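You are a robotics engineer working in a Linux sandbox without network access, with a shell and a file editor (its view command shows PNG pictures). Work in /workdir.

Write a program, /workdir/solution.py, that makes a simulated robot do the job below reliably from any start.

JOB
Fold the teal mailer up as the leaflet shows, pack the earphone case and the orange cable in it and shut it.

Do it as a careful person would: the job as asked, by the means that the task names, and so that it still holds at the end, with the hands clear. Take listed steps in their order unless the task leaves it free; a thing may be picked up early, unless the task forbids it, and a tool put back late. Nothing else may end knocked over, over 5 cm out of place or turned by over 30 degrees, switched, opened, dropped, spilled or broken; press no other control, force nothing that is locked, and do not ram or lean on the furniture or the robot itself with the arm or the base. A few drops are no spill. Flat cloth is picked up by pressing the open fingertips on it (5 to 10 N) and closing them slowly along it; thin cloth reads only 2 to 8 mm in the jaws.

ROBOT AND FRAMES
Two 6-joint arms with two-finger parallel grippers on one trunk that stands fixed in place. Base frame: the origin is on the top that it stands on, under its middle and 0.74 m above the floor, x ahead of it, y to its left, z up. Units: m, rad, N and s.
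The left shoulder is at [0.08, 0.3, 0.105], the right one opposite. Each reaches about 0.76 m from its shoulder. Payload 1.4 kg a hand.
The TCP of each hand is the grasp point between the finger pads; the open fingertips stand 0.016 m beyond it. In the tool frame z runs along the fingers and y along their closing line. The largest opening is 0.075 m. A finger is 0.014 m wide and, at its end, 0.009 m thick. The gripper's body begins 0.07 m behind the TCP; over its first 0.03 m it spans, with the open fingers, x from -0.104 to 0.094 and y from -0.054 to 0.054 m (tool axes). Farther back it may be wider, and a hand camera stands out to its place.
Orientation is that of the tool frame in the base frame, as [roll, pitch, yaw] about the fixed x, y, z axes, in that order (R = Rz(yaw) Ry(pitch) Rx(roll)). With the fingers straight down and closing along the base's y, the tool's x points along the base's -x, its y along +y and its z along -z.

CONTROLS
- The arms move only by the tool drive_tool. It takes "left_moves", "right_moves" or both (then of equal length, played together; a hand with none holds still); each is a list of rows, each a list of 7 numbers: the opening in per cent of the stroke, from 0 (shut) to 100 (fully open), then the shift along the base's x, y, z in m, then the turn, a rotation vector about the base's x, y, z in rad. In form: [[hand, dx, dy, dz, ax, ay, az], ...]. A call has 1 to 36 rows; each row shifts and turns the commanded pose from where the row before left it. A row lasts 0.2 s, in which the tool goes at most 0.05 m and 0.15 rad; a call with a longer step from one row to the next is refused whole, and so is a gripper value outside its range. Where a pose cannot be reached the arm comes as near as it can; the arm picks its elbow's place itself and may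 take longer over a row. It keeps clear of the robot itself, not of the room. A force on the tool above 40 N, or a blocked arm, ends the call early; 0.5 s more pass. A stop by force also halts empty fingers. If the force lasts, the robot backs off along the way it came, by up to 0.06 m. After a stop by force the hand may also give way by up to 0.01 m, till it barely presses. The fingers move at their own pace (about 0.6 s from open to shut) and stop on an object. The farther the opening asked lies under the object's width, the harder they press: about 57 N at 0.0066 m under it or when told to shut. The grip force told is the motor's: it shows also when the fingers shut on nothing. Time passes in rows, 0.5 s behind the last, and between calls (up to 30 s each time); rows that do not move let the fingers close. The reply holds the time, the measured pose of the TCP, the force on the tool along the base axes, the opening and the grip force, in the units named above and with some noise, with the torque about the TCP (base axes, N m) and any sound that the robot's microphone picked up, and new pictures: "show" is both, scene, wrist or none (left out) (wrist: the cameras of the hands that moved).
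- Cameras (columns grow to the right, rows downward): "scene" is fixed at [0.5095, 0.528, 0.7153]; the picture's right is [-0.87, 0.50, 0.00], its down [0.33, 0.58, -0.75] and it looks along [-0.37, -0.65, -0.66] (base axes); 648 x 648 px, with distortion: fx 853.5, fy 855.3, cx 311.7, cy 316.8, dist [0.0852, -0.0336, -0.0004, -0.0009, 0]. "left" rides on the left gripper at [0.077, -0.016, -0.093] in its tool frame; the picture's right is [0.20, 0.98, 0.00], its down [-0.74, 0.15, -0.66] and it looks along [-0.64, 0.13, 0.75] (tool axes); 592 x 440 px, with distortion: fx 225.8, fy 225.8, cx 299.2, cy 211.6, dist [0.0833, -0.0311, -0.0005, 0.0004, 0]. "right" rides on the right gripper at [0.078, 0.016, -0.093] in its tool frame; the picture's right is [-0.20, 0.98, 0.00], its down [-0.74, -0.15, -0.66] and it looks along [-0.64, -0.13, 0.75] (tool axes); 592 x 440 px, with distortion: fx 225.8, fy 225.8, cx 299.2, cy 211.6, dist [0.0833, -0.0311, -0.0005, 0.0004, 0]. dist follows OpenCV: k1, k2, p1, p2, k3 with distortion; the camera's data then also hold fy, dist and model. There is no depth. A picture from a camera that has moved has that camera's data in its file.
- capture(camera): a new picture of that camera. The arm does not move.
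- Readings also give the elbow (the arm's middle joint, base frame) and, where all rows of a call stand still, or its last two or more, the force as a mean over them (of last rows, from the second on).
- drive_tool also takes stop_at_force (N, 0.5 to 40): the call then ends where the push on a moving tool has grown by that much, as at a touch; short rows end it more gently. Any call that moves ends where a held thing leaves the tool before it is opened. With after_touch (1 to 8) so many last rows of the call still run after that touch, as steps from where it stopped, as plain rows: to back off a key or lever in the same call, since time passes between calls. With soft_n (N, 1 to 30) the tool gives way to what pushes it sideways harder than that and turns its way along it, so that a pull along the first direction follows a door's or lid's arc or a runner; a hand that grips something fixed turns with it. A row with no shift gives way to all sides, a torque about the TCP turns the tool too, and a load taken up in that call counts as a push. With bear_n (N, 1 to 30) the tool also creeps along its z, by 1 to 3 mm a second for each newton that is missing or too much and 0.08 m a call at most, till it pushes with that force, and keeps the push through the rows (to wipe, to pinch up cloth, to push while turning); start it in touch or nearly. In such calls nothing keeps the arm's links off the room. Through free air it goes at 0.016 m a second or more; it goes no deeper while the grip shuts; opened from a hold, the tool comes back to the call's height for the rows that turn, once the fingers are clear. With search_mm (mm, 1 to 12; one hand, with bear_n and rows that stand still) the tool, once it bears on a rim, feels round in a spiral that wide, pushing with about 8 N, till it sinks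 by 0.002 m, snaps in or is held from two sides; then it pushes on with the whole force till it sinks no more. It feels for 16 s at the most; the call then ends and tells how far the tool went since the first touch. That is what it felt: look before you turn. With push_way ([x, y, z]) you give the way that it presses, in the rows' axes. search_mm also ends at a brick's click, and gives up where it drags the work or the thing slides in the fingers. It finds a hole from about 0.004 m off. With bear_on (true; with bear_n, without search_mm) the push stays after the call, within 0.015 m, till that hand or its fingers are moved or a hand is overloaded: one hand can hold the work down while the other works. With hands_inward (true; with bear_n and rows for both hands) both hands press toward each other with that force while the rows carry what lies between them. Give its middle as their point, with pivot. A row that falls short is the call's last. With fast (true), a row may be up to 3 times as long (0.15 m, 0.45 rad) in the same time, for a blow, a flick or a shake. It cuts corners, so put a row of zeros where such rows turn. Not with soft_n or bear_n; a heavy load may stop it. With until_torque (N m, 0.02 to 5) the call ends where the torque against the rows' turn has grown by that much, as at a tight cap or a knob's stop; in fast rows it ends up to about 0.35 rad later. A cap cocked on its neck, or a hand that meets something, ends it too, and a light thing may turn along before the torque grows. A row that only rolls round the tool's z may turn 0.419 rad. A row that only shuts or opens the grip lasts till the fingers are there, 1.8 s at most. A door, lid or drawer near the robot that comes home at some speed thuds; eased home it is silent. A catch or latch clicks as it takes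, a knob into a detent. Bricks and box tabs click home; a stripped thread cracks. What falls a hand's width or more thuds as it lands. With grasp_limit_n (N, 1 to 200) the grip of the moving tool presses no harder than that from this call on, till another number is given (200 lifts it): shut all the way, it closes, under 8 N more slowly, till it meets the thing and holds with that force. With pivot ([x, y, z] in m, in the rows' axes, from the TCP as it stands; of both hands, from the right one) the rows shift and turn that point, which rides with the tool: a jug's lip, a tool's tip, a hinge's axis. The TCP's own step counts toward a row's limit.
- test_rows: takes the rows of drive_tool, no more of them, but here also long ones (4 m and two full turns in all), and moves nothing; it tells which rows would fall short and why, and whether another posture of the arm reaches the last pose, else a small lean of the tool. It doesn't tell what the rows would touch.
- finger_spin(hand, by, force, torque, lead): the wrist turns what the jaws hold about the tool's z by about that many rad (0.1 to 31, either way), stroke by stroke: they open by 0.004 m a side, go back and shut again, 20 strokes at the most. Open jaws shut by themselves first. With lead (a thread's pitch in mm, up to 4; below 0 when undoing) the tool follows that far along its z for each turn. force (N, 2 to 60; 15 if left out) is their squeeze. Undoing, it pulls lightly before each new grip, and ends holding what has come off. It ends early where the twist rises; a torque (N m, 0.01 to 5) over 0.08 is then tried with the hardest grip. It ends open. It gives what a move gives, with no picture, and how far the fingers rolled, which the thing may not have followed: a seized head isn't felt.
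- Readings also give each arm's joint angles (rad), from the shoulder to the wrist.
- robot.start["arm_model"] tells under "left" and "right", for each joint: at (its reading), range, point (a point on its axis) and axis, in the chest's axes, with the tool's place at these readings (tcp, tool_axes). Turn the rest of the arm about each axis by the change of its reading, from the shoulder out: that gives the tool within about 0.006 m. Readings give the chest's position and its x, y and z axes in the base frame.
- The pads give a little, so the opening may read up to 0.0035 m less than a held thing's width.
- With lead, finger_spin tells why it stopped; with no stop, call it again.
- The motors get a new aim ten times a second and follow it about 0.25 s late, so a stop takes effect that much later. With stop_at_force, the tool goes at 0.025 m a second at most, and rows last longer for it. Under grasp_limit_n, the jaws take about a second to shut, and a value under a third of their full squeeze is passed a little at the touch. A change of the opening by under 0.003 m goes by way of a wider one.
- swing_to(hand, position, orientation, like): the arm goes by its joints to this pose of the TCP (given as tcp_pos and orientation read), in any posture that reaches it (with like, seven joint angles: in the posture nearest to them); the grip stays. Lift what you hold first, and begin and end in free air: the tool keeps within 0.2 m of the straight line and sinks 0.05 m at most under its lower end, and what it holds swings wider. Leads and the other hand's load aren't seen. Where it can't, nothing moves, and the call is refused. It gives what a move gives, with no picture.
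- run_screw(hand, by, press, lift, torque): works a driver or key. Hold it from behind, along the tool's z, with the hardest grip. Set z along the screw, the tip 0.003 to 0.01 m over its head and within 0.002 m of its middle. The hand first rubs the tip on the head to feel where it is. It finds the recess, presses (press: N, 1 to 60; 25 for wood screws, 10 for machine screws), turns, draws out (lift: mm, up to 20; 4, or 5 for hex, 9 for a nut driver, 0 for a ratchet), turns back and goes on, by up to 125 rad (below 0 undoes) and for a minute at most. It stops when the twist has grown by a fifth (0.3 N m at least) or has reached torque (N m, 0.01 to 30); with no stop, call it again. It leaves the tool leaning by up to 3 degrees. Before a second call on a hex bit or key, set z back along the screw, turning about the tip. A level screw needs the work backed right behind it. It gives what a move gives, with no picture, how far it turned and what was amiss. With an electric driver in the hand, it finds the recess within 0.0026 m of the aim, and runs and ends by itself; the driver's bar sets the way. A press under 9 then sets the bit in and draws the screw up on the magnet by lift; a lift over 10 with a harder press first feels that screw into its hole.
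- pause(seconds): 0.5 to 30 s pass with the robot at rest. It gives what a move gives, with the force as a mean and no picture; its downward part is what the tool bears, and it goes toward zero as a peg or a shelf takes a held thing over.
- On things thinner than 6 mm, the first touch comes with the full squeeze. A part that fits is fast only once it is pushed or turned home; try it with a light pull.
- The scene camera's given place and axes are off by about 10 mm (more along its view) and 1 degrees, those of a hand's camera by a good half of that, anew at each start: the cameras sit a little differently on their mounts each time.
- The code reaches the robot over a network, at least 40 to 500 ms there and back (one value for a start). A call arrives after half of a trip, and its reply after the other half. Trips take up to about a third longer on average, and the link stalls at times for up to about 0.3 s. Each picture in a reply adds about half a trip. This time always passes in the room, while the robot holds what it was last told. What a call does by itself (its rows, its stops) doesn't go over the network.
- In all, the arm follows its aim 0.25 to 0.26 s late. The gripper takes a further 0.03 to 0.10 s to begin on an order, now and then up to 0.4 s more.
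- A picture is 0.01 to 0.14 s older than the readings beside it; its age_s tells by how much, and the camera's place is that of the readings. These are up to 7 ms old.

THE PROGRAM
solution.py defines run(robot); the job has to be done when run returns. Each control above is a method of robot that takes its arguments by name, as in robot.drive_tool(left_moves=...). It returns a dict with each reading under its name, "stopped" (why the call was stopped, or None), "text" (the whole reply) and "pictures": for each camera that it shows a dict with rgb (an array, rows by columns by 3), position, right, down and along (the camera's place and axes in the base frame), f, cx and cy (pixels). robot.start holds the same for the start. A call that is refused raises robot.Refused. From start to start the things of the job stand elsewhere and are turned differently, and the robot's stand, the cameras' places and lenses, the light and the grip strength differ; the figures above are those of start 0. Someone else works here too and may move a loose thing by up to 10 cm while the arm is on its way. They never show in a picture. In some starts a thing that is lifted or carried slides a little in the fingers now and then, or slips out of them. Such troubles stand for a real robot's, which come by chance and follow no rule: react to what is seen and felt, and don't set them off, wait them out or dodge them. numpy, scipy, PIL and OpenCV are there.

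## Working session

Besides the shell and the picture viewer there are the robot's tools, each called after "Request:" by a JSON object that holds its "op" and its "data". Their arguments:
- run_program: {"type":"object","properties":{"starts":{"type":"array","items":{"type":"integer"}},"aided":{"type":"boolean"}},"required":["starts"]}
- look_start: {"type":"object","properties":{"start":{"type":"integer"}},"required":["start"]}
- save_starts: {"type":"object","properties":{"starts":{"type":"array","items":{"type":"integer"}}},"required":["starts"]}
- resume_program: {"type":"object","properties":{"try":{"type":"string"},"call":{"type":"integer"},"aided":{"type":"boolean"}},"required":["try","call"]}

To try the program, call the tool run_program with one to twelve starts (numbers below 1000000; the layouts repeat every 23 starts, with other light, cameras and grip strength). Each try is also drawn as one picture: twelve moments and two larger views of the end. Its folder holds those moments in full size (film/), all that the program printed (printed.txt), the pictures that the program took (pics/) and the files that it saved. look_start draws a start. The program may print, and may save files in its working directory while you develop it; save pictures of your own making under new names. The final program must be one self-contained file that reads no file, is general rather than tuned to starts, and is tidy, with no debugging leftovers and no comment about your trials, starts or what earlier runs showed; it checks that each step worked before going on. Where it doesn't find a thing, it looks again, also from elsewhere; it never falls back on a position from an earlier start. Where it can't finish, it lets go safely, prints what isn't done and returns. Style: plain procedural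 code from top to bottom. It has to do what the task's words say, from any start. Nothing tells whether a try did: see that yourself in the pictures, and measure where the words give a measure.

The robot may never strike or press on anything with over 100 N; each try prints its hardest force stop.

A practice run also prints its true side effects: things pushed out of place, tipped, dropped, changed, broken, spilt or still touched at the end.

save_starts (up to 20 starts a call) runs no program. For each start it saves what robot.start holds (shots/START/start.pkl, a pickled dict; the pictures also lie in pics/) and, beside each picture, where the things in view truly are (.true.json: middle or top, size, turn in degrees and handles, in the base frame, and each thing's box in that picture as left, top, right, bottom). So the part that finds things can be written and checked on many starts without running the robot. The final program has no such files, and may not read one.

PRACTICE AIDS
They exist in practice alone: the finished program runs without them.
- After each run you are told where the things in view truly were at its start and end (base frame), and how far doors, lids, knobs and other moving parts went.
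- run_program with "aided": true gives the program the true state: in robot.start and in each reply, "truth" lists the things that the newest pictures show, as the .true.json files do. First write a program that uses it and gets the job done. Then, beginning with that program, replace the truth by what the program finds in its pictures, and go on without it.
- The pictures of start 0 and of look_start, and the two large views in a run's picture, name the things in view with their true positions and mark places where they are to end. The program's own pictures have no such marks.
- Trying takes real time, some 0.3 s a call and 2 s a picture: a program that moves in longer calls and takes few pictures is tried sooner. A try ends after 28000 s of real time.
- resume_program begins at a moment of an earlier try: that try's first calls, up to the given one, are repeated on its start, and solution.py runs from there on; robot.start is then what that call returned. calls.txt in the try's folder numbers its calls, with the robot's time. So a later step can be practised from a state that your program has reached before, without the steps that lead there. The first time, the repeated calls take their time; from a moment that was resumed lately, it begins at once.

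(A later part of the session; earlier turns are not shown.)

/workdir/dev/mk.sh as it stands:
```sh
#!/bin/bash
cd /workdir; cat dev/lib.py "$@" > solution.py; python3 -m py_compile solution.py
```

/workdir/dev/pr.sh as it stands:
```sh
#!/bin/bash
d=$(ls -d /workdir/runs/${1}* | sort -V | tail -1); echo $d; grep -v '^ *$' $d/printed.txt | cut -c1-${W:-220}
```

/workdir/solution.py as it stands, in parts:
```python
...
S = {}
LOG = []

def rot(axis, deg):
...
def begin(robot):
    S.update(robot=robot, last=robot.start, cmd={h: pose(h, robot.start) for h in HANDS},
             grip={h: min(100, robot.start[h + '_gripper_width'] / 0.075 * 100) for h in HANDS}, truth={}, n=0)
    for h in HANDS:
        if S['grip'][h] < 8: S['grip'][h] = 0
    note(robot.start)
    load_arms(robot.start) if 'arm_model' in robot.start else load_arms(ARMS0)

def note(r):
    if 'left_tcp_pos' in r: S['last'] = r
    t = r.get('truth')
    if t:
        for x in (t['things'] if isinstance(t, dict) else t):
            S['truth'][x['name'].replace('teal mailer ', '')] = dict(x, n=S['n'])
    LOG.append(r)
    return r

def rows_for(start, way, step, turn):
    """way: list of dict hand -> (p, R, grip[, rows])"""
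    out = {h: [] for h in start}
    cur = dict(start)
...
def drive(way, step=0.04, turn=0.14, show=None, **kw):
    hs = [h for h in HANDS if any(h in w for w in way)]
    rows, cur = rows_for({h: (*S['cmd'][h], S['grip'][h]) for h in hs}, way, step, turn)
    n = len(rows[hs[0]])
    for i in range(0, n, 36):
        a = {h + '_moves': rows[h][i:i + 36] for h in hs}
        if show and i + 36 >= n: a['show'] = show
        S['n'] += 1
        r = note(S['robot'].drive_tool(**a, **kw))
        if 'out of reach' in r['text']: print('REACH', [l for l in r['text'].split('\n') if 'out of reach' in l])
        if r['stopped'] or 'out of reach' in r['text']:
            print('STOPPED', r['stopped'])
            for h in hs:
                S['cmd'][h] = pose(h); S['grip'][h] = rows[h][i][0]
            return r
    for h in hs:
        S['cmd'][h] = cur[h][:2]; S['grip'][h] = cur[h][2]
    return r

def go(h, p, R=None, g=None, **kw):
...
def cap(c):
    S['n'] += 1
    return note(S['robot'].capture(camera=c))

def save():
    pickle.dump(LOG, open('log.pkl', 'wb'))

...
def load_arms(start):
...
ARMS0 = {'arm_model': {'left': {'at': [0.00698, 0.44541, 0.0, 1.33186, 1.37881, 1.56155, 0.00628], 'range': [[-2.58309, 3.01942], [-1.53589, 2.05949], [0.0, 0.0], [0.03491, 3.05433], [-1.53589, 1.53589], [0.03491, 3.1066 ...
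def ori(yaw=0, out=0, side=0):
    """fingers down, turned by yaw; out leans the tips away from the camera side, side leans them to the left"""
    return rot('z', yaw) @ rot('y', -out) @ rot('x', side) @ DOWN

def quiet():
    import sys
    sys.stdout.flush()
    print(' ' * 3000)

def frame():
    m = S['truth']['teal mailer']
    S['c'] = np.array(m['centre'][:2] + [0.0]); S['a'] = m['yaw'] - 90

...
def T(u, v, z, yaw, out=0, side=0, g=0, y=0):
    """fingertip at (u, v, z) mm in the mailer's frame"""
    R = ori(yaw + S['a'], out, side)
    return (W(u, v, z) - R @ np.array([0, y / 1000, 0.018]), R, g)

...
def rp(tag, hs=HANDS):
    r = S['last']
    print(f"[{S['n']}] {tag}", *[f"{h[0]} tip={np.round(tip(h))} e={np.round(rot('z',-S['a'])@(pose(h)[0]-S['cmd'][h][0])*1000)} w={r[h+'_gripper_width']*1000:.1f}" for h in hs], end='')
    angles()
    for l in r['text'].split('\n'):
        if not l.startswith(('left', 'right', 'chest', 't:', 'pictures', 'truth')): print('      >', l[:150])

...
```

Request:
{"op": "run_program", "data": {"starts": [16], "aided": true}}

```text
start 16: the program ran to its end; ended at 46 s after 23 calls; force stops 0; side effects: none; picture: runs/006_start16/film.png
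truly, at the start (base frame, m): teal mailer middle [0.182, -0.076, 0.002], turned 77.0 degrees; earphone case middle [0.148, 0.215, 0.01], turned 98.0 degrees; teal mailer inside top [0.179, -0.075, 0.003], turned 77.0 degrees; orange cable middle [0.228, -0.438, 0.009], turned 178.0 degrees; yellow cloth middle [0.181, -0.615, 0.006]; teal mailer right inner wall middle [0.226, 0.113, 0.002], turned to 0.0 degrees (shut 90.0, open 0.0); blue towel middle [-0.093, -0.617, 0.01]; teal mailer right wall top middle [0.218, 0.08, 0.002], turned to 0.0 degrees (shut 90.0, open 0.0); teal mailer left inner wall middle [0.139, -0.265, 0.002], turned to 0.0 degrees (shut 90.0, open 0.0); teal mailer right front ear middle [0.292, 0.017, 0.002], turned to -0.0 degrees (shut 90.0, open 0.0); teal mailer right outer wall middle [0.21, 0.046, 0.002], turned to -0.0 degrees (shut 90.0, open 0.0); teal mailer left wall top middle [0.147, -0.232, 0.002], turned to 0.0 degrees (shut 90.0, open 0.0); teal mailer left front ear middle [0.241, -0.207, 0.002], turned to -0.0 degrees (shut 90.0, open 0.0); teal mailer left outer wall middle [0.155, -0.198, 0.002], turned to -0.0 degrees (shut 90.0, open 0.0); teal mailer right back ear middle [0.123, 0.056, 0.002], turned to 0.0 degrees (shut 90.0, open 0.0); teal mailer left back ear middle [0.072, -0.169, 0.002], turned to 0.0 degrees (shut 90.0, open 0.0)
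truly, at the end (base frame, m): teal mailer middle [0.17, -0.073, 0.002], turned 79.0 degrees; earphone case middle [0.148, 0.215, 0.01], turned 98.0 degrees; teal mailer inside top [0.166, -0.072, 0.003], turned 79.0 degrees; orange cable middle [0.228, -0.438, 0.009], turned 178.0 degrees; teal mailer front wall middle [0.256, -0.09, 0.002], turned to -0.0 degrees (shut 90.0, open 0.0); teal mailer right front ear middle [0.278, 0.023, 0.002], turned to 0.0 degrees (shut 90.0, open 0.0); teal mailer left inner wall middle [0.132, -0.263, 0.002], turned to 0.0 degrees (shut 90.0, open 0.0); teal mailer left wall top middle [0.139, -0.23, 0.002], turned to 0.0 degrees (shut 90.0, open 0.0); teal mailer left outer wall middle [0.146, -0.195, 0.002], turned to -0.0 degrees (shut 90.0, open 0.0); teal mailer right outer wall middle [0.195, 0.05, 0.002], turned to -0.0 degrees (shut 90.0, open 0.0); teal mailer left front ear middle [0.233, -0.203, 0.002], turned to 0.0 degrees (shut 90.0, open 0.0); teal mailer right wall top middle [0.202, 0.084, 0.002], turned to 0.0 degrees (shut 90.0, open 0.0); teal mailer right inner wall middle [0.209, 0.117, 0.002], turned to 0.0 degrees (shut 90.0, open 0.0); teal mailer left back ear middle [0.063, -0.169, 0.002], turned to 0.0 degrees (shut 90.0, open 0.0); teal mailer back wall middle [0.084, -0.056, 0.002], turned to 0.0 degrees (shut 90.0, open 0.0); teal mailer right back ear middle [0.108, 0.057, 0.002], turned to 0.0 degrees (shut 90.0, open 0.0)
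truly, parts that move: teal mailer right inner wall turns from 90 (shut) to 0 (open) degrees: 0 at the start, 0 to 0 on the way, 0 at the end; teal mailer right wall top turns from 90 (shut) to 0 (open) degrees: 0 at the start, 0 to 0 on the way, 0 at the end; teal mailer left inner wall turns from 90 (shut) to 0 (open) degrees: 0 at the start, 0 to 0 on the way, 0 at the end; teal mailer right front ear turns from 90 (shut) to 0 (open) degrees: -0 at the start, -0 to -0 on the way, 0 at the end; teal mailer right outer wall turns from 90 (shut) to 0 (open) degrees: -0 at the start, -0 to -0 on the way, -0 at the end; teal mailer left wall top turns from 90 (shut) to 0 (open) degrees: 0 at the start, 0 to 0 on the way, 0 at the end; teal mailer left front ear turns from 90 (shut) to 0 (open) degrees: -0 at the start, -0 to -0 on the way, 0 at the end; teal mailer left outer wall turns from 90 (shut) to 0 (open) degrees: -0 at the start, -0 to -0 on the way, -0 at the end
```

```bash
cd /workdir; dev/pr.sh; dev/sheet.py '00[1-9]_*' '0[1-9]*'
```

```text
/workdir/runs/006_start16
REACH ["right hand out of reach, approached as far as the arm can: row 7 (row 7: the arm would meet the robot's body; short by 0.033 m and 0.07 rad)"]
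STOPPED None
[1] up l tip=[134. 166.  72.] e=[0. 0. 0.] w=0.0 r tip=[  48. -222.   78.] e=[0. 0. 0.] w=0.1     [0.182, -0.076, 0.002] 77.0 0 
REACH ["right hand out of reach, approached as far as the arm can: row 1 (row 1: the arm would meet the robot's body; short by 0.02 m and 0.035 rad)"]
STOPPED None
[2] down l tip=[135. 154.  64.] e=[0. 0. 0.] w=0.0 r tip=[  48. -221.   78.] e=[0. 0. 0.] w=0.1     [0.182, -0.076, 0.002] 77.0 0 
[3] in l tip=[130.  62.   2.] e=[1. 2. 3.] w=0.0     [0.182, -0.076, 0.002] 77.0 0 
[4] in l tip=[129.  60.   2.] e=[8. 1. 3.] w=0.0     [0.182, -0.076, 0.002] 77.0 0 
[5] in l tip=[124.  59.   1.] e=[13. -0.  2.] w=0.0     [0.182, -0.076, 0.002] 77.0 0 
[6] lift l tip=[116.  61.   2.] e=[ 7.  1. -2.] w=0.0     [0.175, -0.074, 0.002] 78.0 0 
[7] lift l tip=[110.  63.   5.] e=[ 4.  2. -5.] w=0.0     [0.17, -0.073, 0.002] 79.0 0 
[8] lift l tip=[104.  63.  15.] e=[ 1.  3. -5.] w=0.0     [0.17, -0.073, 0.002] 79.0 0 
[9] lift l tip=[101.  64.  26.] e=[ 3.  4. -5.] w=0.0     [0.17, -0.073, 0.002] 79.0 0 
[10] lift l tip=[95. 63. 33.] e=[ 5.  3. -3.] w=0.0     [0.17, -0.073, 0.002] 79.0 0 
[11] push l tip=[68. 64. 33.] e=[ 2.  3. -3.] w=0.0     [0.17, -0.073, 0.002] 79.0 0 
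[12] push l tip=[103.  62.  36.] e=[2. 2. 0.] w=0.0     [0.17, -0.073, 0.002] 79.0 0 
[12] wait l tip=[103.  61.  36.] e=[3. 1. 0.] w=0.0     [0.17, -0.073, 0.002] 79.0 0 
[13] push l tip=[47. 64. 33.] e=[ 2.  4. -3.] w=0.0     [0.17, -0.073, 0.002] 79.0 0 
[14] push l tip=[101.  59.  36.] e=[ 1. -1.  0.] w=0.0     [0.17, -0.073, 0.002] 79.0 0 
[14] wait l tip=[102.  59.  36.] e=[ 1. -1.  0.] w=0.0     [0.17, -0.073, 0.002] 79.0 0 
[15] push l tip=[29. 63. 34.] e=[ 4.  3. -2.] w=0.0     [0.17, -0.073, 0.002] 79.0 0 
[16] push l tip=[103.  60.  37.] e=[ 3. -0.  1.] w=0.0     [0.17, -0.073, 0.002] 79.0 0 
[16] wait l tip=[103.  60.  37.] e=[ 3. -0.  1.] w=0.0     [0.17, -0.073, 0.002] 79.0 0 
[17] push l tip=[ 7. 63. 36.] e=[ 2.  3. -0.] w=0.0     [0.17, -0.073, 0.002] 79.0 0 
[18] push l tip=[101.  60.  36.] e=[ 1. -0.  0.] w=0.0     [0.17, -0.073, 0.002] 79.0 0 
[18] wait l tip=[102.  60.  37.] e=[1. 0. 1.] w=0.0     [0.17, -0.073, 0.002] 79.0 0 
/workdir/runs/006_start16 6 (1944, 1296)
```

View /tmp/a.png

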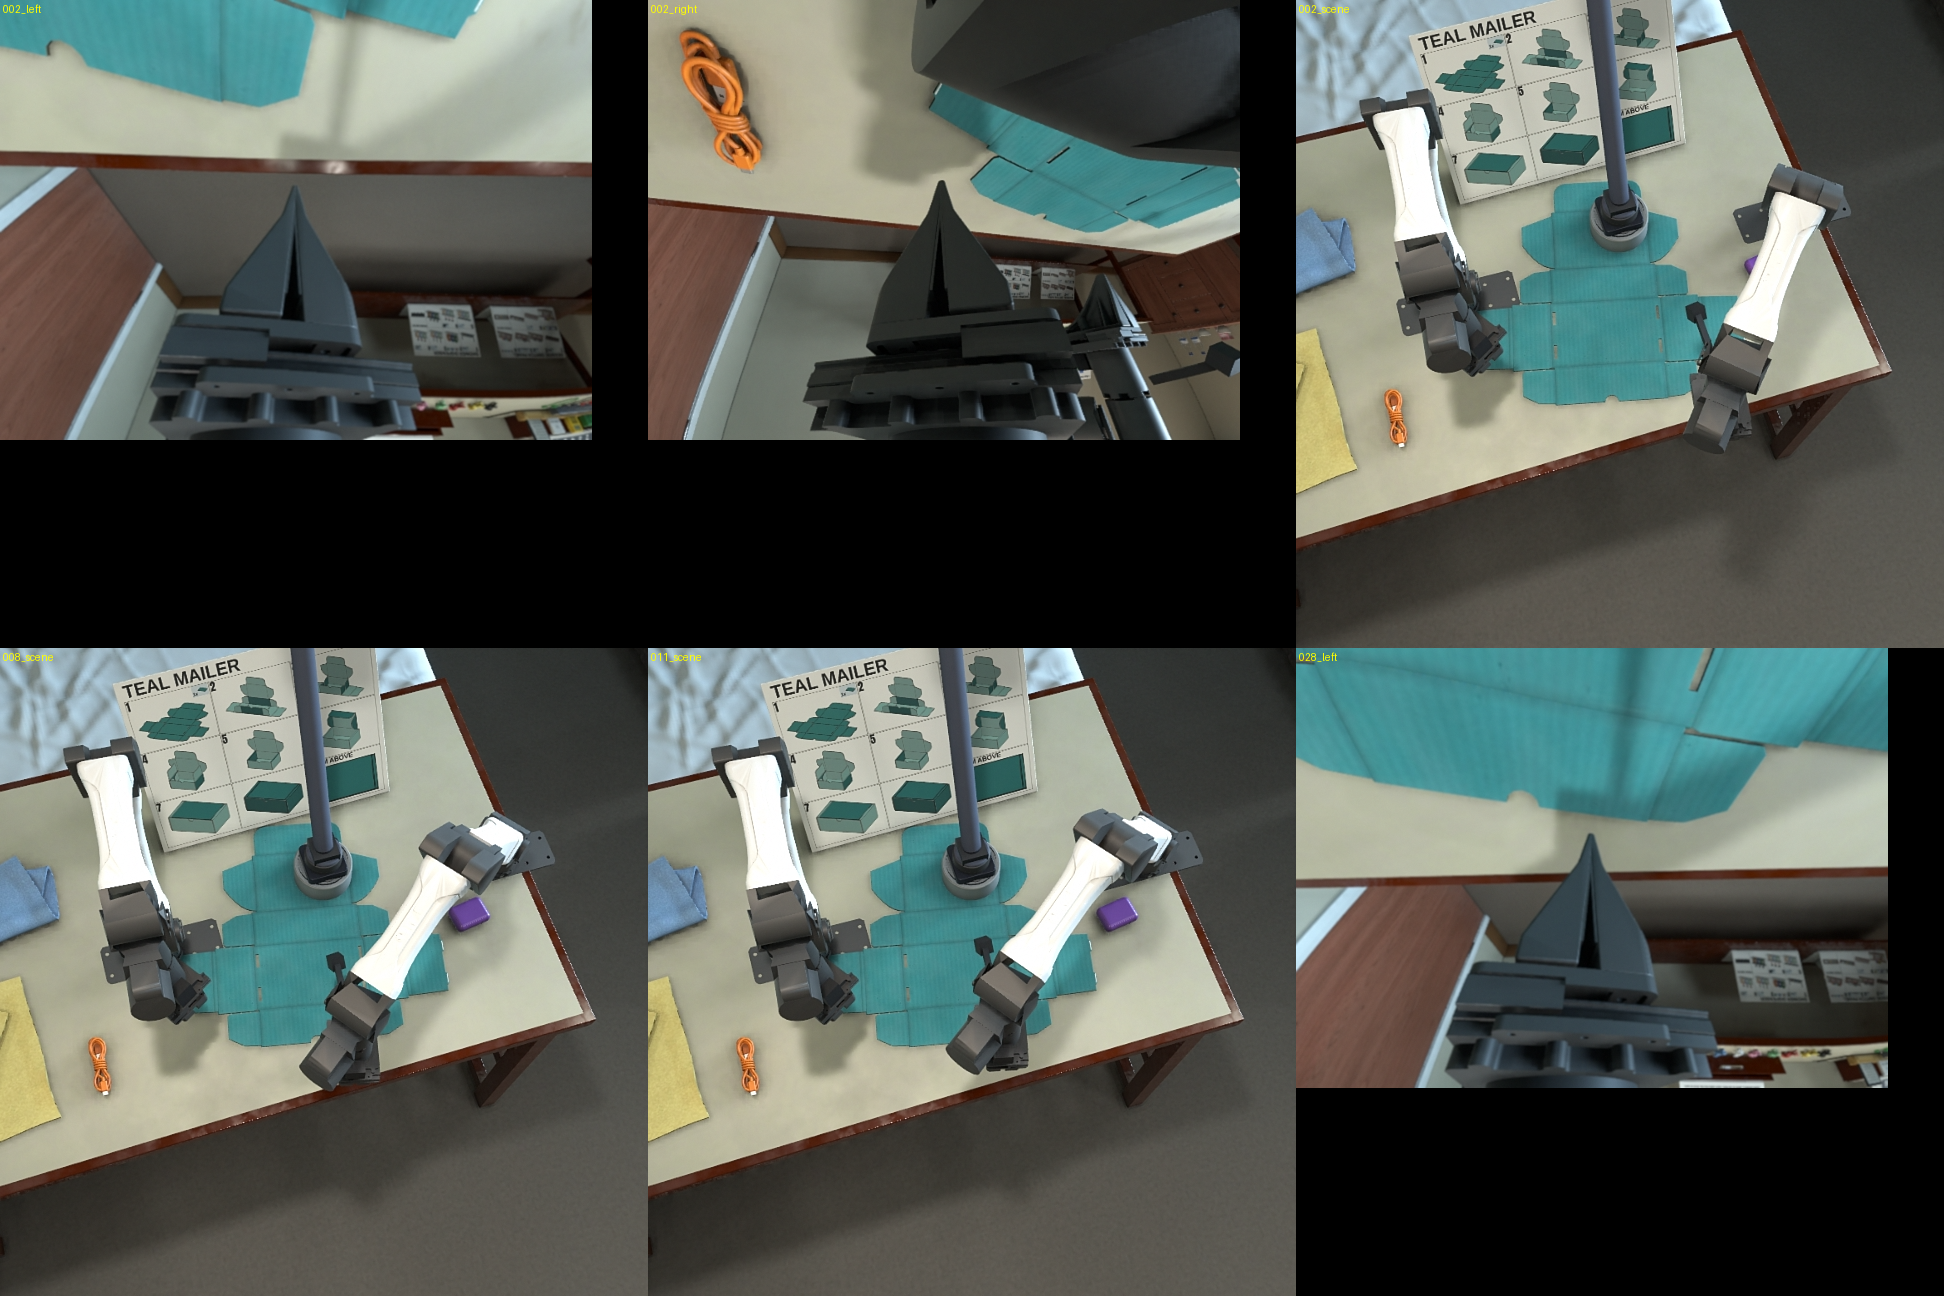

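```bash
cd /workdir; cat > dev/e3.py <<'E'

def run(robot):
    begin(robot); frame()
    drive([{'right':(np.array([0.35,-0.4,0.12]),ori(-20),0)}])
    drive([{'left':T(140,60,60,-20,10),'right':T(60,-120,60,45,20)}]); rp('up')
    drive([{'right':T(20,-75,30,45,20)}]); rp('up')
    drive([{'left':T(140,60,-1,0,0),'right':T(20,-75,-15,45,20)}],step=0.02,show='scene'); rp('down')
    for u in [130,120,110]:
        drive([{'left':T(u,60,-1,0,0)}],step=0.005); rp('in',['left'])
    for u,z in [(108,4),(106,10),(103,20),(98,30),(90,36)]:
        drive([{'left':T(u,60,z,0,0)}],step=0.005,show='scene' if z in (10,36) else None); rp('lift',['left'])
    for u in [66,110,45,110,25,110,5,110]:
        drive([{'left':T(u,60,36,0,0)}],step=0.01); rp('push',['left'])
        if u==110:
            note(robot.pause(seconds=3)); rp('wait',['left'])
    cap('left')
    save(); quiet()
E
dev/mk.sh dev/e3.py
```

```text
(no output)
```

Request:
{"op": "run_program", "data": {"starts": [10], "aided": true}}

```text
start 10: the program ran to its end; ended at 46 s after 25 calls; force stops 0; side effects: parcel is still touched; picture: runs/007_start10/film.png
truly, at the start (base frame, m): teal mailer middle [0.232, -0.033, 0.002], turned 95.0 degrees; earphone case middle [0.114, 0.174, 0.01], turned 78.0 degrees; teal mailer inside top [0.228, -0.034, 0.003], turned 95.0 degrees; orange cable middle [0.206, -0.419, 0.009], turned -145.0 degrees; yellow cloth middle [0.181, -0.615, 0.006]; teal mailer right front ear middle [0.308, 0.089, 0.002], turned to -0.0 degrees (shut 90.0, open 0.0); teal mailer right inner wall middle [0.215, 0.16, 0.002], turned to 0.0 degrees (shut 90.0, open 0.0); teal mailer right wall top middle [0.218, 0.126, 0.002], turned to 0.0 degrees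 (shut 90.0, open 0.0); teal mailer right outer wall middle [0.221, 0.091, 0.002], turned to -0.0 degrees (shut 90.0, open 0.0); teal mailer left inner wall middle [0.248, -0.227, 0.002], turned to 0.0 degrees (shut 90.0, open 0.0); blue towel middle [-0.093, -0.617, 0.01]; teal mailer left wall top middle [0.245, -0.193, 0.002], turned to 0.0 degrees (shut 90.0, open 0.0); teal mailer front wall middle [0.319, -0.026, 0.002], turned to 0.0 degrees (shut 90.0, open 0.0); teal mailer right back ear middle [0.135, 0.074, 0.002], turned to 0.0 degrees (shut 90.0, open 0.0); teal mailer left outer wall middle [0.242, -0.158, 0.002], turned to -0.0 degrees (shut 90.0, open 0.0); teal mailer left back ear middle [0.155, -0.155, 0.002], turned to 0.0 degrees (shut 90.0, open 0.0)
truly, at the end (base frame, m): teal mailer middle [0.232, -0.033, 0.002], turned 95.0 degrees; earphone case middle [0.114, 0.174, 0.01], turned 78.0 degrees; teal mailer inside top [0.228, -0.033, 0.003], turned 95.0 degrees; orange cable middle [0.206, -0.419, 0.009], turned -145.0 degrees; teal mailer left outer wall middle [0.243, -0.157, 0.002], turned to 0.1 degrees (shut 90.0, open 0.0); teal mailer front wall middle [0.319, -0.024, 0.002], turned to 1.2 degrees (shut 90.0, open 0.0); teal mailer left wall top middle [0.247, -0.192, 0.002], turned to -0.0 degrees (shut 90.0, open 0.0); teal mailer left front ear middle [0.329, -0.139, 0.002], turned to 0.0 degrees (shut 90.0, open 0.0); teal mailer right front ear middle [0.307, 0.09, 0.002], turned to -0.0 degrees (shut 90.0, open 0.0); teal mailer left back ear middle [0.156, -0.155, 0.002], turned to 0.1 degrees (shut 90.0, open 0.0); teal mailer left inner wall middle [0.25, -0.226, 0.002], turned to -0.0 degrees (shut 90.0, open 0.0); teal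 mailer back wall middle [0.144, -0.041, 0.002], turned to 0.0 degrees (shut 90.0, open 0.0); teal mailer right outer wall middle [0.22, 0.092, 0.002], turned to -0.0 degrees (shut 90.0, open 0.0); teal mailer right wall top middle [0.217, 0.127, 0.002], turned to -0.0 degrees (shut 90.0, open 0.0); teal mailer right inner wall middle [0.213, 0.161, 0.002], turned to -0.0 degrees (shut 90.0, open 0.0); teal mailer right back ear middle [0.135, 0.074, 0.002], turned to -0.0 degrees (shut 90.0, open 0.0)
truly, parts that move: teal mailer right front ear turns from 90 (shut) to 0 (open) degrees: -0 at the start, -0 to -0 on the way, -0 at the end; teal mailer right inner wall turns from 90 (shut) to 0 (open) degrees: 0 at the start, 0 to 0 on the way, -0 at the end; teal mailer right wall top turns from 90 (shut) to 0 (open) degrees: 0 at the start, 0 to 0 on the way, -0 at the end; teal mailer right outer wall turns from 90 (shut) to 0 (open) degrees: -0 at the start, -0 to -0 on the way, -0 at the end; teal mailer left inner wall turns from 90 (shut) to 0 (open) degrees: 0 at the start, 0 to 0 on the way, -0 at the end; teal mailer left wall top turns from 90 (shut) to 0 (open) degrees: 0 at the start, 0 to 0 on the way, -0 at the end; teal mailer front wall turns from 90 (shut) to 0 (open) degrees: 0 at the start, 0 to 1.3 on the way, 1.2 at the end; teal mailer right back ear turns from 90 (shut) to 0 (open) degrees: 0 at the start, 0 to 0 on the way, -0 at the end
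```

```bash
cd /workdir; dev/pr.sh; S=0.7 C=4 dev/sheet.py '00[1-9]_*' '0[1-9]*'
```

```text
/workdir/runs/007_start10
[2] up l tip=[138.  61.  62.] e=[-2.  1.  2.] w=0.0 r tip=[  59. -120.   60.] e=[-1.  0. -0.] w=0.1     [0.232, -0.033, 0.002] 95.0 0 
[3] up l tip=[139.  61.  62.] e=[-1.  1.  2.] w=0.0 r tip=[ 20. -74.  30.] e=[-0.  1.  0.] w=0.1     [0.232, -0.033, 0.002] 95.0 0 
[4] down l tip=[140.  61.   2.] e=[0. 1. 3.] w=0.0 r tip=[ 20. -74.   6.] e=[-0.  1. 21.] w=0.1     [0.232, -0.033, 0.002] 95.0 0 
[5] in l tip=[136.  59.   0.] e=[ 5. -1.  1.] w=0.0     [0.232, -0.033, 0.002] 95.0 0 
[6] in l tip=[127.  59.   0.] e=[ 7. -1.  1.] w=0.0     [0.232, -0.033, 0.002] 95.0 0 
[7] in l tip=[125.  60.   1.] e=[14. -0.  1.] w=0.0     [0.232, -0.033, 0.002] 95.0 0 
[8] lift l tip=[124.  60.   1.] e=[15.  0. -3.] w=0.0     [0.232, -0.033, 0.002] 95.0 0 
[9] lift l tip=[120.  60.   6.] e=[14. -0. -4.] w=0.0     [0.231, -0.033, 0.002] 95.0 0 fw=1
[10] lift l tip=[105.  63.  16.] e=[ 2.  3. -4.] w=0.0     [0.231, -0.033, 0.002] 95.0 0 fw=1
[11] lift l tip=[100.  63.  25.] e=[ 2.  3. -5.] w=0.0     [0.231, -0.033, 0.002] 95.0 0 fw=1
[12] lift l tip=[94. 61. 34.] e=[ 4.  1. -2.] w=0.0     [0.231, -0.033, 0.002] 95.0 0 fw=1
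[13] push l tip=[68. 63. 34.] e=[ 2.  3. -2.] w=0.0     [0.231, -0.033, 0.002] 95.0 0 fw=1
[14] push l tip=[111.  62.  35.] e=[ 1.  2. -1.] w=0.0     [0.231, -0.033, 0.002] 95.0 0 fw=1
[14] wait l tip=[111.  61.  36.] e=[ 1.  1. -0.] w=0.0     [0.231, -0.033, 0.002] 95.0 0 fw=1
[15] push l tip=[47. 64. 34.] e=[ 2.  4. -2.] w=0.0     [0.231, -0.033, 0.002] 95.0 0 fw=1
[16] push l tip=[112.  61.  36.] e=[1. 1. 0.] w=0.0     [0.231, -0.033, 0.002] 95.0 0 fw=1
[16] wait l tip=[112.  61.  37.] e=[2. 1. 0.] w=0.0     [0.231, -0.033, 0.002] 95.0 0 fw=1
[17] push l tip=[27. 63. 34.] e=[ 2.  3. -2.] w=0.0     [0.231, -0.033, 0.002] 95.0 0 fw=1
[18] push l tip=[112.  62.  37.] e=[1. 2. 1.] w=0.0     [0.231, -0.033, 0.002] 95.0 0 fw=1
[18] wait l tip=[112.  61.  37.] e=[2. 1. 1.] w=0.0     [0.232, -0.033, 0.002] 95.0 0 fw=1
REACH ['left hand out of reach, approached as far as the arm can: row 11 (row 11: the arm would meet the other arm; short by 0.009 m and 0.0 rad)']
STOPPED None
[19] push l tip=[22. 64. 35.] e=[0. 0. 0.] w=0.0     [0.232, -0.033, 0.002] 95.0 0 fw=1
[20] push l tip=[104.  56.  38.] e=[-6. -4.  2.] w=0.0     [0.232, -0.033, 0.002] 95.0 0 fw=1
[20] wait l tip=[104.  55.  38.] e=[-6. -5.  2.] w=0.0     [0.232, -0.033, 0.002] 95.0 0 fw=1
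/workdir/runs/007_start10 4 (1812, 453)
```

View /tmp/a.png

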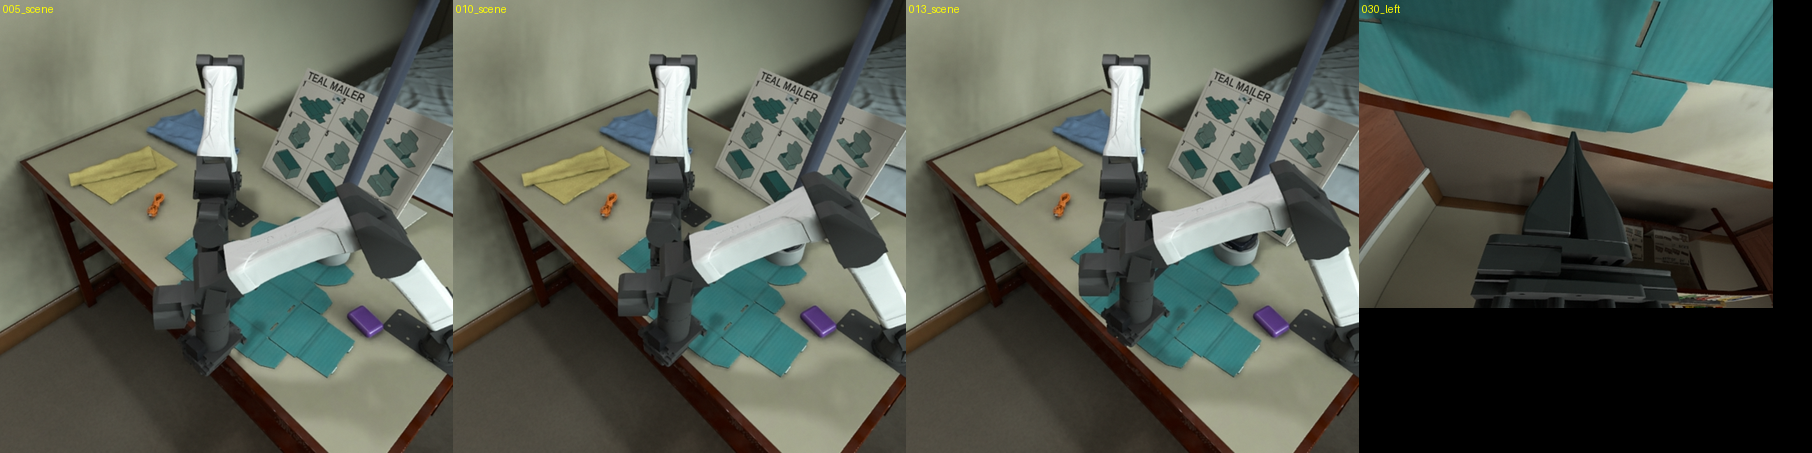

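```bash
cd /workdir; cat > dev/e4.py <<'E'

def fw(): return S['truth']['front wall']['now']

def run(robot):
    begin(robot); S['c']=np.array([0.232,-0.033,0]); S['a']=5
    for pre,step,out in [(30,0.005,-8),(30,0.04,-8),(15,0.04,-8),(45,0.02,-12),(30,0.02,-20)]:
        print('---',pre,step,out)
        drive([{'left':T(140,60,30,0,out)},{'left':T(140,60,-2,0,out)},{'left':T(125-pre,60,-2,0,out),'step':0.01}]); rp('in',['left']); print(S['last']['left_wrist_force'])
        drive([{'left':T(125-pre,60,20,0,out)}],step=step); rp('lift',['left'])
        if fw()>8: break
    drive([{'left':T(90,60,36,0,0)}],step=0.01); rp('lift',['left'])
    if fw()>8:
      for u in [66,120,45,120,28,120]:
        drive([{'left':T(u,60,36,0,0)}],step=0.01); rp('push',['left'])
        if u==120:
            note(robot.pause(seconds=3)); rp('wait',['left'])
    cap('left')
    save(); quiet()
E
dev/mk.sh dev/e4.py; head -5 runs/007_start10/calls.txt
```

```text
1 1.6 s drive_tool
2 4.2 s drive_tool
3 5.1 s drive_tool
4 6.6 s drive_tool
5 7.6 s drive_tool
```

Request:
{"op": "resume_program", "data": {"try": "007_start10", "call": 4, "aided": true}}

```text
start 10: the program ran to its end; ended at 22 s after 12 calls; force stops 1, the hardest at 40 N; side effects: none; picture: runs/008_start10/film.png
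truly, at the start (base frame, m): teal mailer middle [0.232, -0.033, 0.002], turned 95.0 degrees; earphone case middle [0.114, 0.174, 0.01], turned 78.0 degrees; teal mailer inside top [0.228, -0.034, 0.003], turned 95.0 degrees; orange cable middle [0.206, -0.419, 0.009], turned -145.0 degrees; yellow cloth middle [0.181, -0.615, 0.006]; teal mailer right front ear middle [0.308, 0.089, 0.002], turned to -0.0 degrees (shut 90.0, open 0.0); teal mailer right inner wall middle [0.215, 0.16, 0.002], turned to 0.0 degrees (shut 90.0, open 0.0); teal mailer right wall top middle [0.218, 0.126, 0.002], turned to 0.0 degrees (shut 90.0, open 0.0); teal mailer right outer wall middle [0.221, 0.091, 0.002], turned to -0.0 degrees (shut 90.0, open 0.0); teal mailer left inner wall middle [0.248, -0.227, 0.002], turned to 0.0 degrees (shut 90.0, open 0.0); blue towel middle [-0.093, -0.617, 0.01]; teal mailer left wall top middle [0.245, -0.193, 0.002], turned to 0.0 degrees (shut 90.0, open 0.0); teal mailer front wall middle [0.319, -0.026, 0.002], turned to 0.0 degrees (shut 90.0, open 0.0); teal mailer right back ear middle [0.135, 0.074, 0.002], turned to 0.0 degrees (shut 90.0, open 0.0); teal mailer left outer wall middle [0.242, -0.158, 0.002], turned to -0.0 degrees (shut 90.0, open 0.0); teal mailer left back ear middle [0.155, -0.155, 0.002], turned to 0.0 degrees (shut 90.0, open 0.0)
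truly, at the end (base frame, m): teal mailer middle [0.201, -0.036, 0.002], turned 95.0 degrees; earphone case middle [0.107, 0.173, 0.01], turned 82.0 degrees; teal mailer inside top [0.197, -0.036, 0.003], turned 95.0 degrees; orange cable middle [0.206, -0.419, 0.009], turned -145.0 degrees; teal mailer left front ear middle [0.297, -0.143, 0.002], turned to 0.0 degrees (shut 90.0, open 0.0); teal mailer left outer wall middle [0.212, -0.161, 0.002], turned to -0.0 degrees (shut 90.0, open 0.0); teal mailer right front ear middle [0.277, 0.086, 0.002], turned to 0.0 degrees (shut 90.0, open 0.0); teal mailer front wall middle [0.288, -0.028, 0.002], turned to -0.0 degrees (shut 90.0, open 0.0); teal mailer left wall top middle [0.215, -0.195, 0.002], turned to 0.0 degrees (shut 90.0, open 0.0); teal mailer left inner wall middle [0.218, -0.23, 0.002], turned to 0.0 degrees (shut 90.0, open 0.0); teal mailer right outer wall middle [0.19, 0.088, 0.002], turned to -0.0 degrees (shut 90.0, open 0.0); teal mailer back wall middle [0.113, -0.044, 0.002], turned to -0.0 degrees (shut 90.0, open 0.0); teal mailer right wall top middle [0.187, 0.123, 0.002], turned to 0.0 degrees (shut 90.0, open 0.0); teal mailer right inner wall middle [0.184, 0.157, 0.002], turned to -0.0 degrees (shut 90.0, open 0.0); teal mailer right back ear middle [0.105, 0.071, 0.002], turned to 0.0 degrees (shut 90.0, open 0.0); teal mailer lid middle [0.027, -0.051, 0.002], turned to 0.0 degrees (shut 90.0, open 0.0)
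truly, parts that move: teal mailer right front ear turns from 90 (shut) to 0 (open) degrees: -0 at the start, -0 to -0 on the way, 0 at the end; teal mailer right inner wall turns from 90 (shut) to 0 (open) degrees: 0 at the start, 0 to 0 on the way, -0 at the end; teal mailer right wall top turns from 90 (shut) to 0 (open) degrees: 0 at the start, 0 to 0 on the way, 0 at the end; teal mailer right outer wall turns from 90 (shut) to 0 (open) degrees: -0 at the start, -0 to -0 on the way, -0 at the end; teal mailer left inner wall turns from 90 (shut) to 0 (open) degrees: 0 at the start, 0 to 0 on the way, 0 at the end; teal mailer left wall top turns from 90 (shut) to 0 (open) degrees: 0 at the start, 0 to 0 on the way, 0 at the end; teal mailer front wall turns from 90 (shut) to 0 (open) degrees: 0 at the start, 0 to 0 on the way, -0 at the end; teal mailer right back ear turns from 90 (shut) to 0 (open) degrees: 0 at the start, 0 to 0 on the way, 0 at the end
```

```bash
cd /workdir; dev/pr.sh
```

```text
/workdir/runs/008_start10
--- 30 0.005 -8
STOPPED stopped in row 4 (left hand): the force on the tool passed its limit at 40 N (the readings are from after the stop); the commanded pose is now the measured one
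[1] in l tip=[138.  59.   2.] e=[0. 0. 0.] w=0.1     [0.232, -0.033, 0.002] 95.0 0 
      > stops so far: 1, the hardest at 40 N
      > stopped in row 4 (left hand): the force on the tool passed its limit at 40 N (the readings are from after the stop); the commanded pose is now the mea
[-0.1, -0.8, -0.2]
[2] lift l tip=[95. 62. 17.] e=[ 0.  1. -3.] w=0.1     [0.232, -0.033, 0.002] 95.0 0 
      > stops so far: 1, the hardest at 40 N
--- 30 0.04 -8
[3] in l tip=[112.  57.   1.] e=[16. -3.  4.] w=0.1     [0.221, -0.033, 0.002] 97.0 0 
      > stops so far: 1, the hardest at 40 N
[9.9, -3.3, 3.8]
[4] lift l tip=[95. 64. 13.] e=[-0.  4. -7.] w=0.1     [0.215, -0.034, 0.002] 97.0 0 
      > stops so far: 1, the hardest at 40 N
--- 15 0.04 -8
[5] in l tip=[121.  57.   2.] e=[10. -3.  4.] w=0.1     [0.215, -0.034, 0.002] 97.0 0 
      > stops so far: 1, the hardest at 40 N
[7.8, -3.2, 4.8]
[6] lift l tip=[110.  62.  14.] e=[-0.  2. -6.] w=0.1     [0.215, -0.034, 0.002] 97.0 0 
      > stops so far: 1, the hardest at 40 N
--- 45 0.02 -12
[7] in l tip=[102.  55.   2.] e=[20. -4.  5.] w=0.1     [0.212, -0.034, 0.002] 97.0 0 
      > stops so far: 1, the hardest at 40 N
[9.2, -1.5, 4.2]
[8] lift l tip=[80. 62. 15.] e=[ 0.  1. -5.] w=0.1     [0.201, -0.036, 0.002] 95.0 0 
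      > stops so far: 1, the hardest at 40 N
--- 30 0.02 -20
REACH ['left hand out of reach, approached as far as the arm can: row 2 (row 2: joint 4 at its end (1 is at the shoulder); short by 0.019 m and 0.035 rad)']
STOPPED None
[9] in l tip=[121.  59.  28.] e=[0. 0. 0.] w=0.1     [0.201, -0.036, 0.002] 95.0 0 
      > stops so far: 1, the hardest at 40 N
[-3.6, 1.3, -0.4]
[10] lift l tip=[94. 63. 16.] e=[-0.  2. -5.] w=0.1     [0.201, -0.036, 0.002] 95.0 0 
      > stops so far: 1, the hardest at 40 N
[11] lift l tip=[90. 61. 33.] e=[ 0.  1. -4.] w=0.1     [0.201, -0.036, 0.002] 95.0 0 
      > stops so far: 1, the hardest at 40 N
```

```bash
cd /workdir; cat runs/008_start10/calls.txt | head -8; python3 - <<'E'
import re
s=open('dev/lib.py').read()
s=s.replace('''    LOG.append(r)
''','''    LOG.append(r)
''')
s=s.replace('''    load_arms(robot.start) if 'arm_model' in robot.start else load_arms(ARMS0)
''','''    load_arms(robot.start) if 'arm_model' in robot.start else load_arms(ARMS0)
    if 'RESUME' in globals():
        import base64
        S.update(pickle.loads(base64.b64decode(RESUME)))

def snap():
    import copy
    SNAPS[S['n']] = copy.deepcopy({k: v for k, v in S.items() if k not in ('robot', 'last')})

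def wait(t):
    S['n'] += 1
    r = note(S['robot'].pause(seconds=t)); snap()
    return r
''')
s=s.replace("LOG = []","LOG = []\nSNAPS = {}")
s=s.replace('''S['grip'][h] = rows[h][i][0]
            return r''','''S['grip'][h] = rows[h][i][0]
            snap()
            return r''')
s=s.replace('''S['grip'][h] = cur[h][2]
    return r''','''S['grip'][h] = cur[h][2]
    snap()
    return r''')
s=s.replace('''    return note(S['robot'].capture(camera=c))''','''    r = note(S['robot'].capture(camera=c)); snap()
    return r''')
s=s.replace('''    pickle.dump(LOG, open('log.pkl', 'wb'))''','''    pickle.dump(LOG, open('log.pkl', 'wb')); pickle.dump(SNAPS, open('snaps.pkl', 'wb'))''')
s=s.replace("'pictures', 'truth')","'pictures', 'truth', 'stops so')")
open('dev/lib.py','w').write(s)
E
cat > dev/mk.sh <<'E'
#!/bin/bash
# R=run:call dev/mk.sh files
cd /workdir; cat dev/lib.py "$@" > solution.py
if [ -n "$R" ]; then python3 - "$R" >> solution.py <<'P'
import sys,glob,pickle,base64
r,c=sys.argv[1].split(':')
d=glob.glob(f'/workdir/runs/{r}*')[0]
print('\nRESUME = %r'%base64.b64encode(pickle.dumps(pickle.load(open(d+'/snaps.pkl','rb'))[int(c)])).decode())
P
fi
python3 -m py_compile solution.py
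E
cat > dev/e4.py <<'E'

def fw(): return S['truth']['front wall']['now']

def run(robot):
    begin(robot); frame()
    drive([{'right':(np.array([0.35,-0.4,0.12]),ori(-20),0)}])
    drive([{'left':T(140,60,60,-20,10),'right':T(60,-120,60,45,20)},{'right':T(20,-75,20,45,20)}]); rp('up')
    drive([{'right':T(20,-75,-30,45,20)}],step=0.008); rp('down')
    for pre,step,out in [(30,0.005,-8),(30,0.04,-8),(15,0.04,-8),(45,0.02,-12),(30,0.02,0)]:
        print('---',pre,step,out)
        drive([{'left':T(140,60,25,0,out)},{'left':T(140,60,-2,0,out),'step':0.008},{'left':T(125-pre,60,-2,0,out),'step':0.01}]); rp('in',['left']); print(S['last']['left_wrist_force'])
        drive([{'left':T(125-pre,60,20,0,out)}],step=step); rp('lift',['left'])
        if fw()>8: break
    drive([{'left':T(90,60,36,0,0)}],step=0.01); rp('lift',['left'])
    if fw()>8:
      for u in [66,120,45,120,28,120]:
        drive([{'left':T(u,60,36,0,0)}],step=0.01); rp('push',['left'])
        if u==120:
            wait(3); rp('wait',['left'])
    cap('left')
    save(); quiet()
E
dev/mk.sh dev/e4.py
```

```text
1 1.6 s drive_tool
2 4.2 s drive_tool
3 5.1 s drive_tool
4 6.5 s drive_tool
5 7.8 s drive_tool
6 10.4 s drive_tool
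7 12.6 s drive_tool
8 13.3 s drive_tool
```

Request:
{"op": "run_program", "data": {"starts": [10], "aided": true}}

```text
start 10: the program ran to its end; ended at 27 s after 15 calls; force stops 0; side effects: parcel is still touched; picture: runs/009_start10/film.png
truly, at the start (base frame, m): teal mailer middle [0.232, -0.033, 0.002], turned 95.0 degrees; earphone case middle [0.114, 0.174, 0.01], turned 78.0 degrees; teal mailer inside top [0.228, -0.034, 0.003], turned 95.0 degrees; orange cable middle [0.206, -0.419, 0.009], turned -145.0 degrees; yellow cloth middle [0.181, -0.615, 0.006]; teal mailer right front ear middle [0.308, 0.089, 0.002], turned to -0.0 degrees (shut 90.0, open 0.0); teal mailer right inner wall middle [0.215, 0.16, 0.002], turned to 0.0 degrees (shut 90.0, open 0.0); teal mailer right wall top middle [0.218, 0.126, 0.002], turned to 0.0 degrees (shut 90.0, open 0.0); teal mailer right outer wall middle [0.221, 0.091, 0.002], turned to -0.0 degrees (shut 90.0, open 0.0); teal mailer left inner wall middle [0.248, -0.227, 0.002], turned to 0.0 degrees (shut 90.0, open 0.0); blue towel middle [-0.093, -0.617, 0.01]; teal mailer left wall top middle [0.245, -0.193, 0.002], turned to 0.0 degrees (shut 90.0, open 0.0); teal mailer front wall middle [0.319, -0.026, 0.002], turned to 0.0 degrees (shut 90.0, open 0.0); teal mailer right back ear middle [0.135, 0.074, 0.002], turned to 0.0 degrees (shut 90.0, open 0.0); teal mailer left outer wall middle [0.242, -0.158, 0.002], turned to -0.0 degrees (shut 90.0, open 0.0); teal mailer left back ear middle [0.155, -0.155, 0.002], turned to 0.0 degrees (shut 90.0, open 0.0)
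truly, at the end (base frame, m): teal mailer middle [0.228, -0.033, 0.002], turned 98.0 degrees; earphone case middle [0.114, 0.174, 0.01], turned 78.0 degrees; teal mailer inside top [0.224, -0.033, 0.003], turned 98.0 degrees; orange cable middle [0.206, -0.419, 0.009], turned -145.0 degrees; teal mailer left outer wall middle [0.245, -0.156, 0.002], turned to 0.5 degrees (shut 90.0, open 0.0); teal mailer front wall middle [0.315, -0.02, 0.002], turned to 0.8 degrees (shut 90.0, open 0.0); teal mailer right front ear middle [0.297, 0.093, 0.002], turned to -0.0 degrees (shut 90.0, open 0.0); teal mailer left wall top middle [0.25, -0.191, 0.002], turned to -0.0 degrees (shut 90.0, open 0.0); teal mailer left front ear middle [0.33, -0.134, 0.002], turned to 0.1 degrees (shut 90.0, open 0.0); teal mailer left back ear middle [0.158, -0.159, 0.002], turned to 0.3 degrees (shut 90.0, open 0.0); teal mailer left inner wall middle [0.255, -0.225, 0.002], turned to -0.0 degrees (shut 90.0, open 0.0); teal mailer right outer wall middle [0.21, 0.091, 0.002], turned to -0.0 degrees (shut 90.0, open 0.0); teal mailer back wall middle [0.141, -0.045, 0.002], turned to 0.0 degrees (shut 90.0, open 0.0); teal mailer right wall top middle [0.205, 0.126, 0.002], turned to -0.0 degrees (shut 90.0, open 0.0); teal mailer right inner wall middle [0.201, 0.16, 0.002], turned to -0.0 degrees (shut 90.0, open 0.0); teal mailer right back ear middle [0.126, 0.069, 0.002], turned to -0.0 degrees (shut 90.0, open 0.0)
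truly, parts that move: teal mailer right front ear turns from 90 (shut) to 0 (open) degrees: -0 at the start, -0 to -0 on the way, -0 at the end; teal mailer right inner wall turns from 90 (shut) to 0 (open) degrees: 0 at the start, 0 to 0 on the way, -0 at the end; teal mailer right wall top turns from 90 (shut) to 0 (open) degrees: 0 at the start, 0 to 0 on the way, -0 at the end; teal mailer right outer wall turns from 90 (shut) to 0 (open) degrees: -0 at the start, -0 to -0 on the way, -0 at the end; teal mailer left inner wall turns from 90 (shut) to 0 (open) degrees: 0 at the start, 0 to 0 on the way, -0 at the end; teal mailer left wall top turns from 90 (shut) to 0 (open) degrees: 0 at the start, 0 to 0 on the way, -0 at the end; teal mailer front wall turns from 90 (shut) to 0 (open) degrees: 0 at the start, 0 to 1.3 on the way, 0.8 at the end; teal mailer right back ear turns from 90 (shut) to 0 (open) degrees: 0 at the start, 0 to 0 on the way, -0 at the end
```

```bash
cd /workdir; dev/pr.sh
```

```text
/workdir/runs/009_start10
[2] up l tip=[138.  62.  62.] e=[-2.  2.  2.] w=0.0 r tip=[ 20. -74.  21.] e=[-0.  1.  1.] w=0.1     [0.232, -0.033, 0.002] 95.0 0 
[3] down l tip=[138.  61.  62.] e=[-2.  2.  2.] w=0.0 r tip=[ 18. -75.   2.] e=[-2. -0. 32.] w=0.1     [0.232, -0.033, 0.002] 95.0 0 
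--- 30 0.005 -8
[4] in l tip=[123.  59.   1.] e=[26. -0.  3.] w=0.0     [0.232, -0.033, 0.002] 95.0 0 
[9.3, -1.3, 3.5]
[5] lift l tip=[98. 64. 15.] e=[ 3.  4. -5.] w=0.0     [0.232, -0.033, 0.002] 95.0 0 fw=1
--- 30 0.04 -8
[6] in l tip=[122.  59.   1.] e=[26. -0.  3.] w=0.0     [0.232, -0.033, 0.002] 95.0 0 fw=1
[11.5, -3.0, 1.6]
[7] lift l tip=[99. 62. 15.] e=[ 4.  2. -5.] w=0.0     [0.231, -0.033, 0.002] 95.0 0 fw=1
--- 15 0.04 -8
[8] in l tip=[123.  59.   2.] e=[12. -0.  4.] w=0.0     [0.231, -0.033, 0.002] 95.0 0 fw=1
[10.1, -2.9, 2.1]
[9] lift l tip=[112.  66.  14.] e=[ 2.  5. -6.] w=0.0     [0.231, -0.033, 0.002] 95.0 0 fw=1
--- 45 0.02 -12
[10] in l tip=[121.  58.   1.] e=[38. -2.  4.] w=0.0     [0.231, -0.033, 0.002] 96.0 0 
[13.1, -1.1, 3.4]
[11] lift l tip=[83. 61. 15.] e=[ 3.  1. -5.] w=0.0     [0.228, -0.033, 0.002] 98.0 0 fw=1
--- 30 0.02 0
[12] in l tip=[118.  58.   1.] e=[21. -2.  2.] w=0.0     [0.228, -0.033, 0.002] 98.0 0 fw=1
[6.6, -0.3, 2.2]
[13] lift l tip=[99. 62. 14.] e=[ 4.  2. -6.] w=0.0     [0.228, -0.033, 0.002] 98.0 0 fw=1 low=0
[14] lift l tip=[91. 62. 31.] e=[ 1.  2. -6.] w=0.0     [0.228, -0.033, 0.002] 98.0 0 fw=1 low=0
```

```bash
cd /workdir; cat > dev/e4.py <<'E'

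def fw(): return S['truth']['front wall']['now']

def run(robot):
    begin(robot)
    drive([{'left':T(140,85,60,-80,10,0,100,37)}]); rp('up')
    for pre,step,side in [(20,0.01,-6),(20,0.01,-15),(35,0.02,-10),(20,0.01,-30)]:
        print('---',pre,step,side)
        L=lambda u,z:T(u,80,z,-90,5,side,100,37)
        drive([{'left':L(135,25)},{'left':L(135,-3),'step':0.008},{'left':L(118-pre,-3),'step':0.01}]); rp('in',['left']); print(S['last']['left_wrist_force'])
        drive([{'left':L(118-pre,20)}],step=step); rp('lift',['left'])
        if fw()>8: break
    cap('left')
    drive([{'left':L(90,36)}],step=0.01); rp('lift',['left'])
    if fw()>8:
      side=0
      L=lambda u,z:T(u,80,z,-40,5,side,0,0)
      drive([{'left':L(140,70)},{'left':L(140,20)},{'left':L(100,20)},{'left':L(90,36)}],step=0.02); rp('lift',['left'])
      for u in [66,120,45,120,28,120]:
        drive([{'left':L(u,36)}],step=0.01); rp('push',['left'])
        if u==120:
            wait(3); rp('wait',['left'])
    cap('left')
    save(); quiet()
E
R=009:3 dev/mk.sh dev/e4.py
```

```text
(no output)
```

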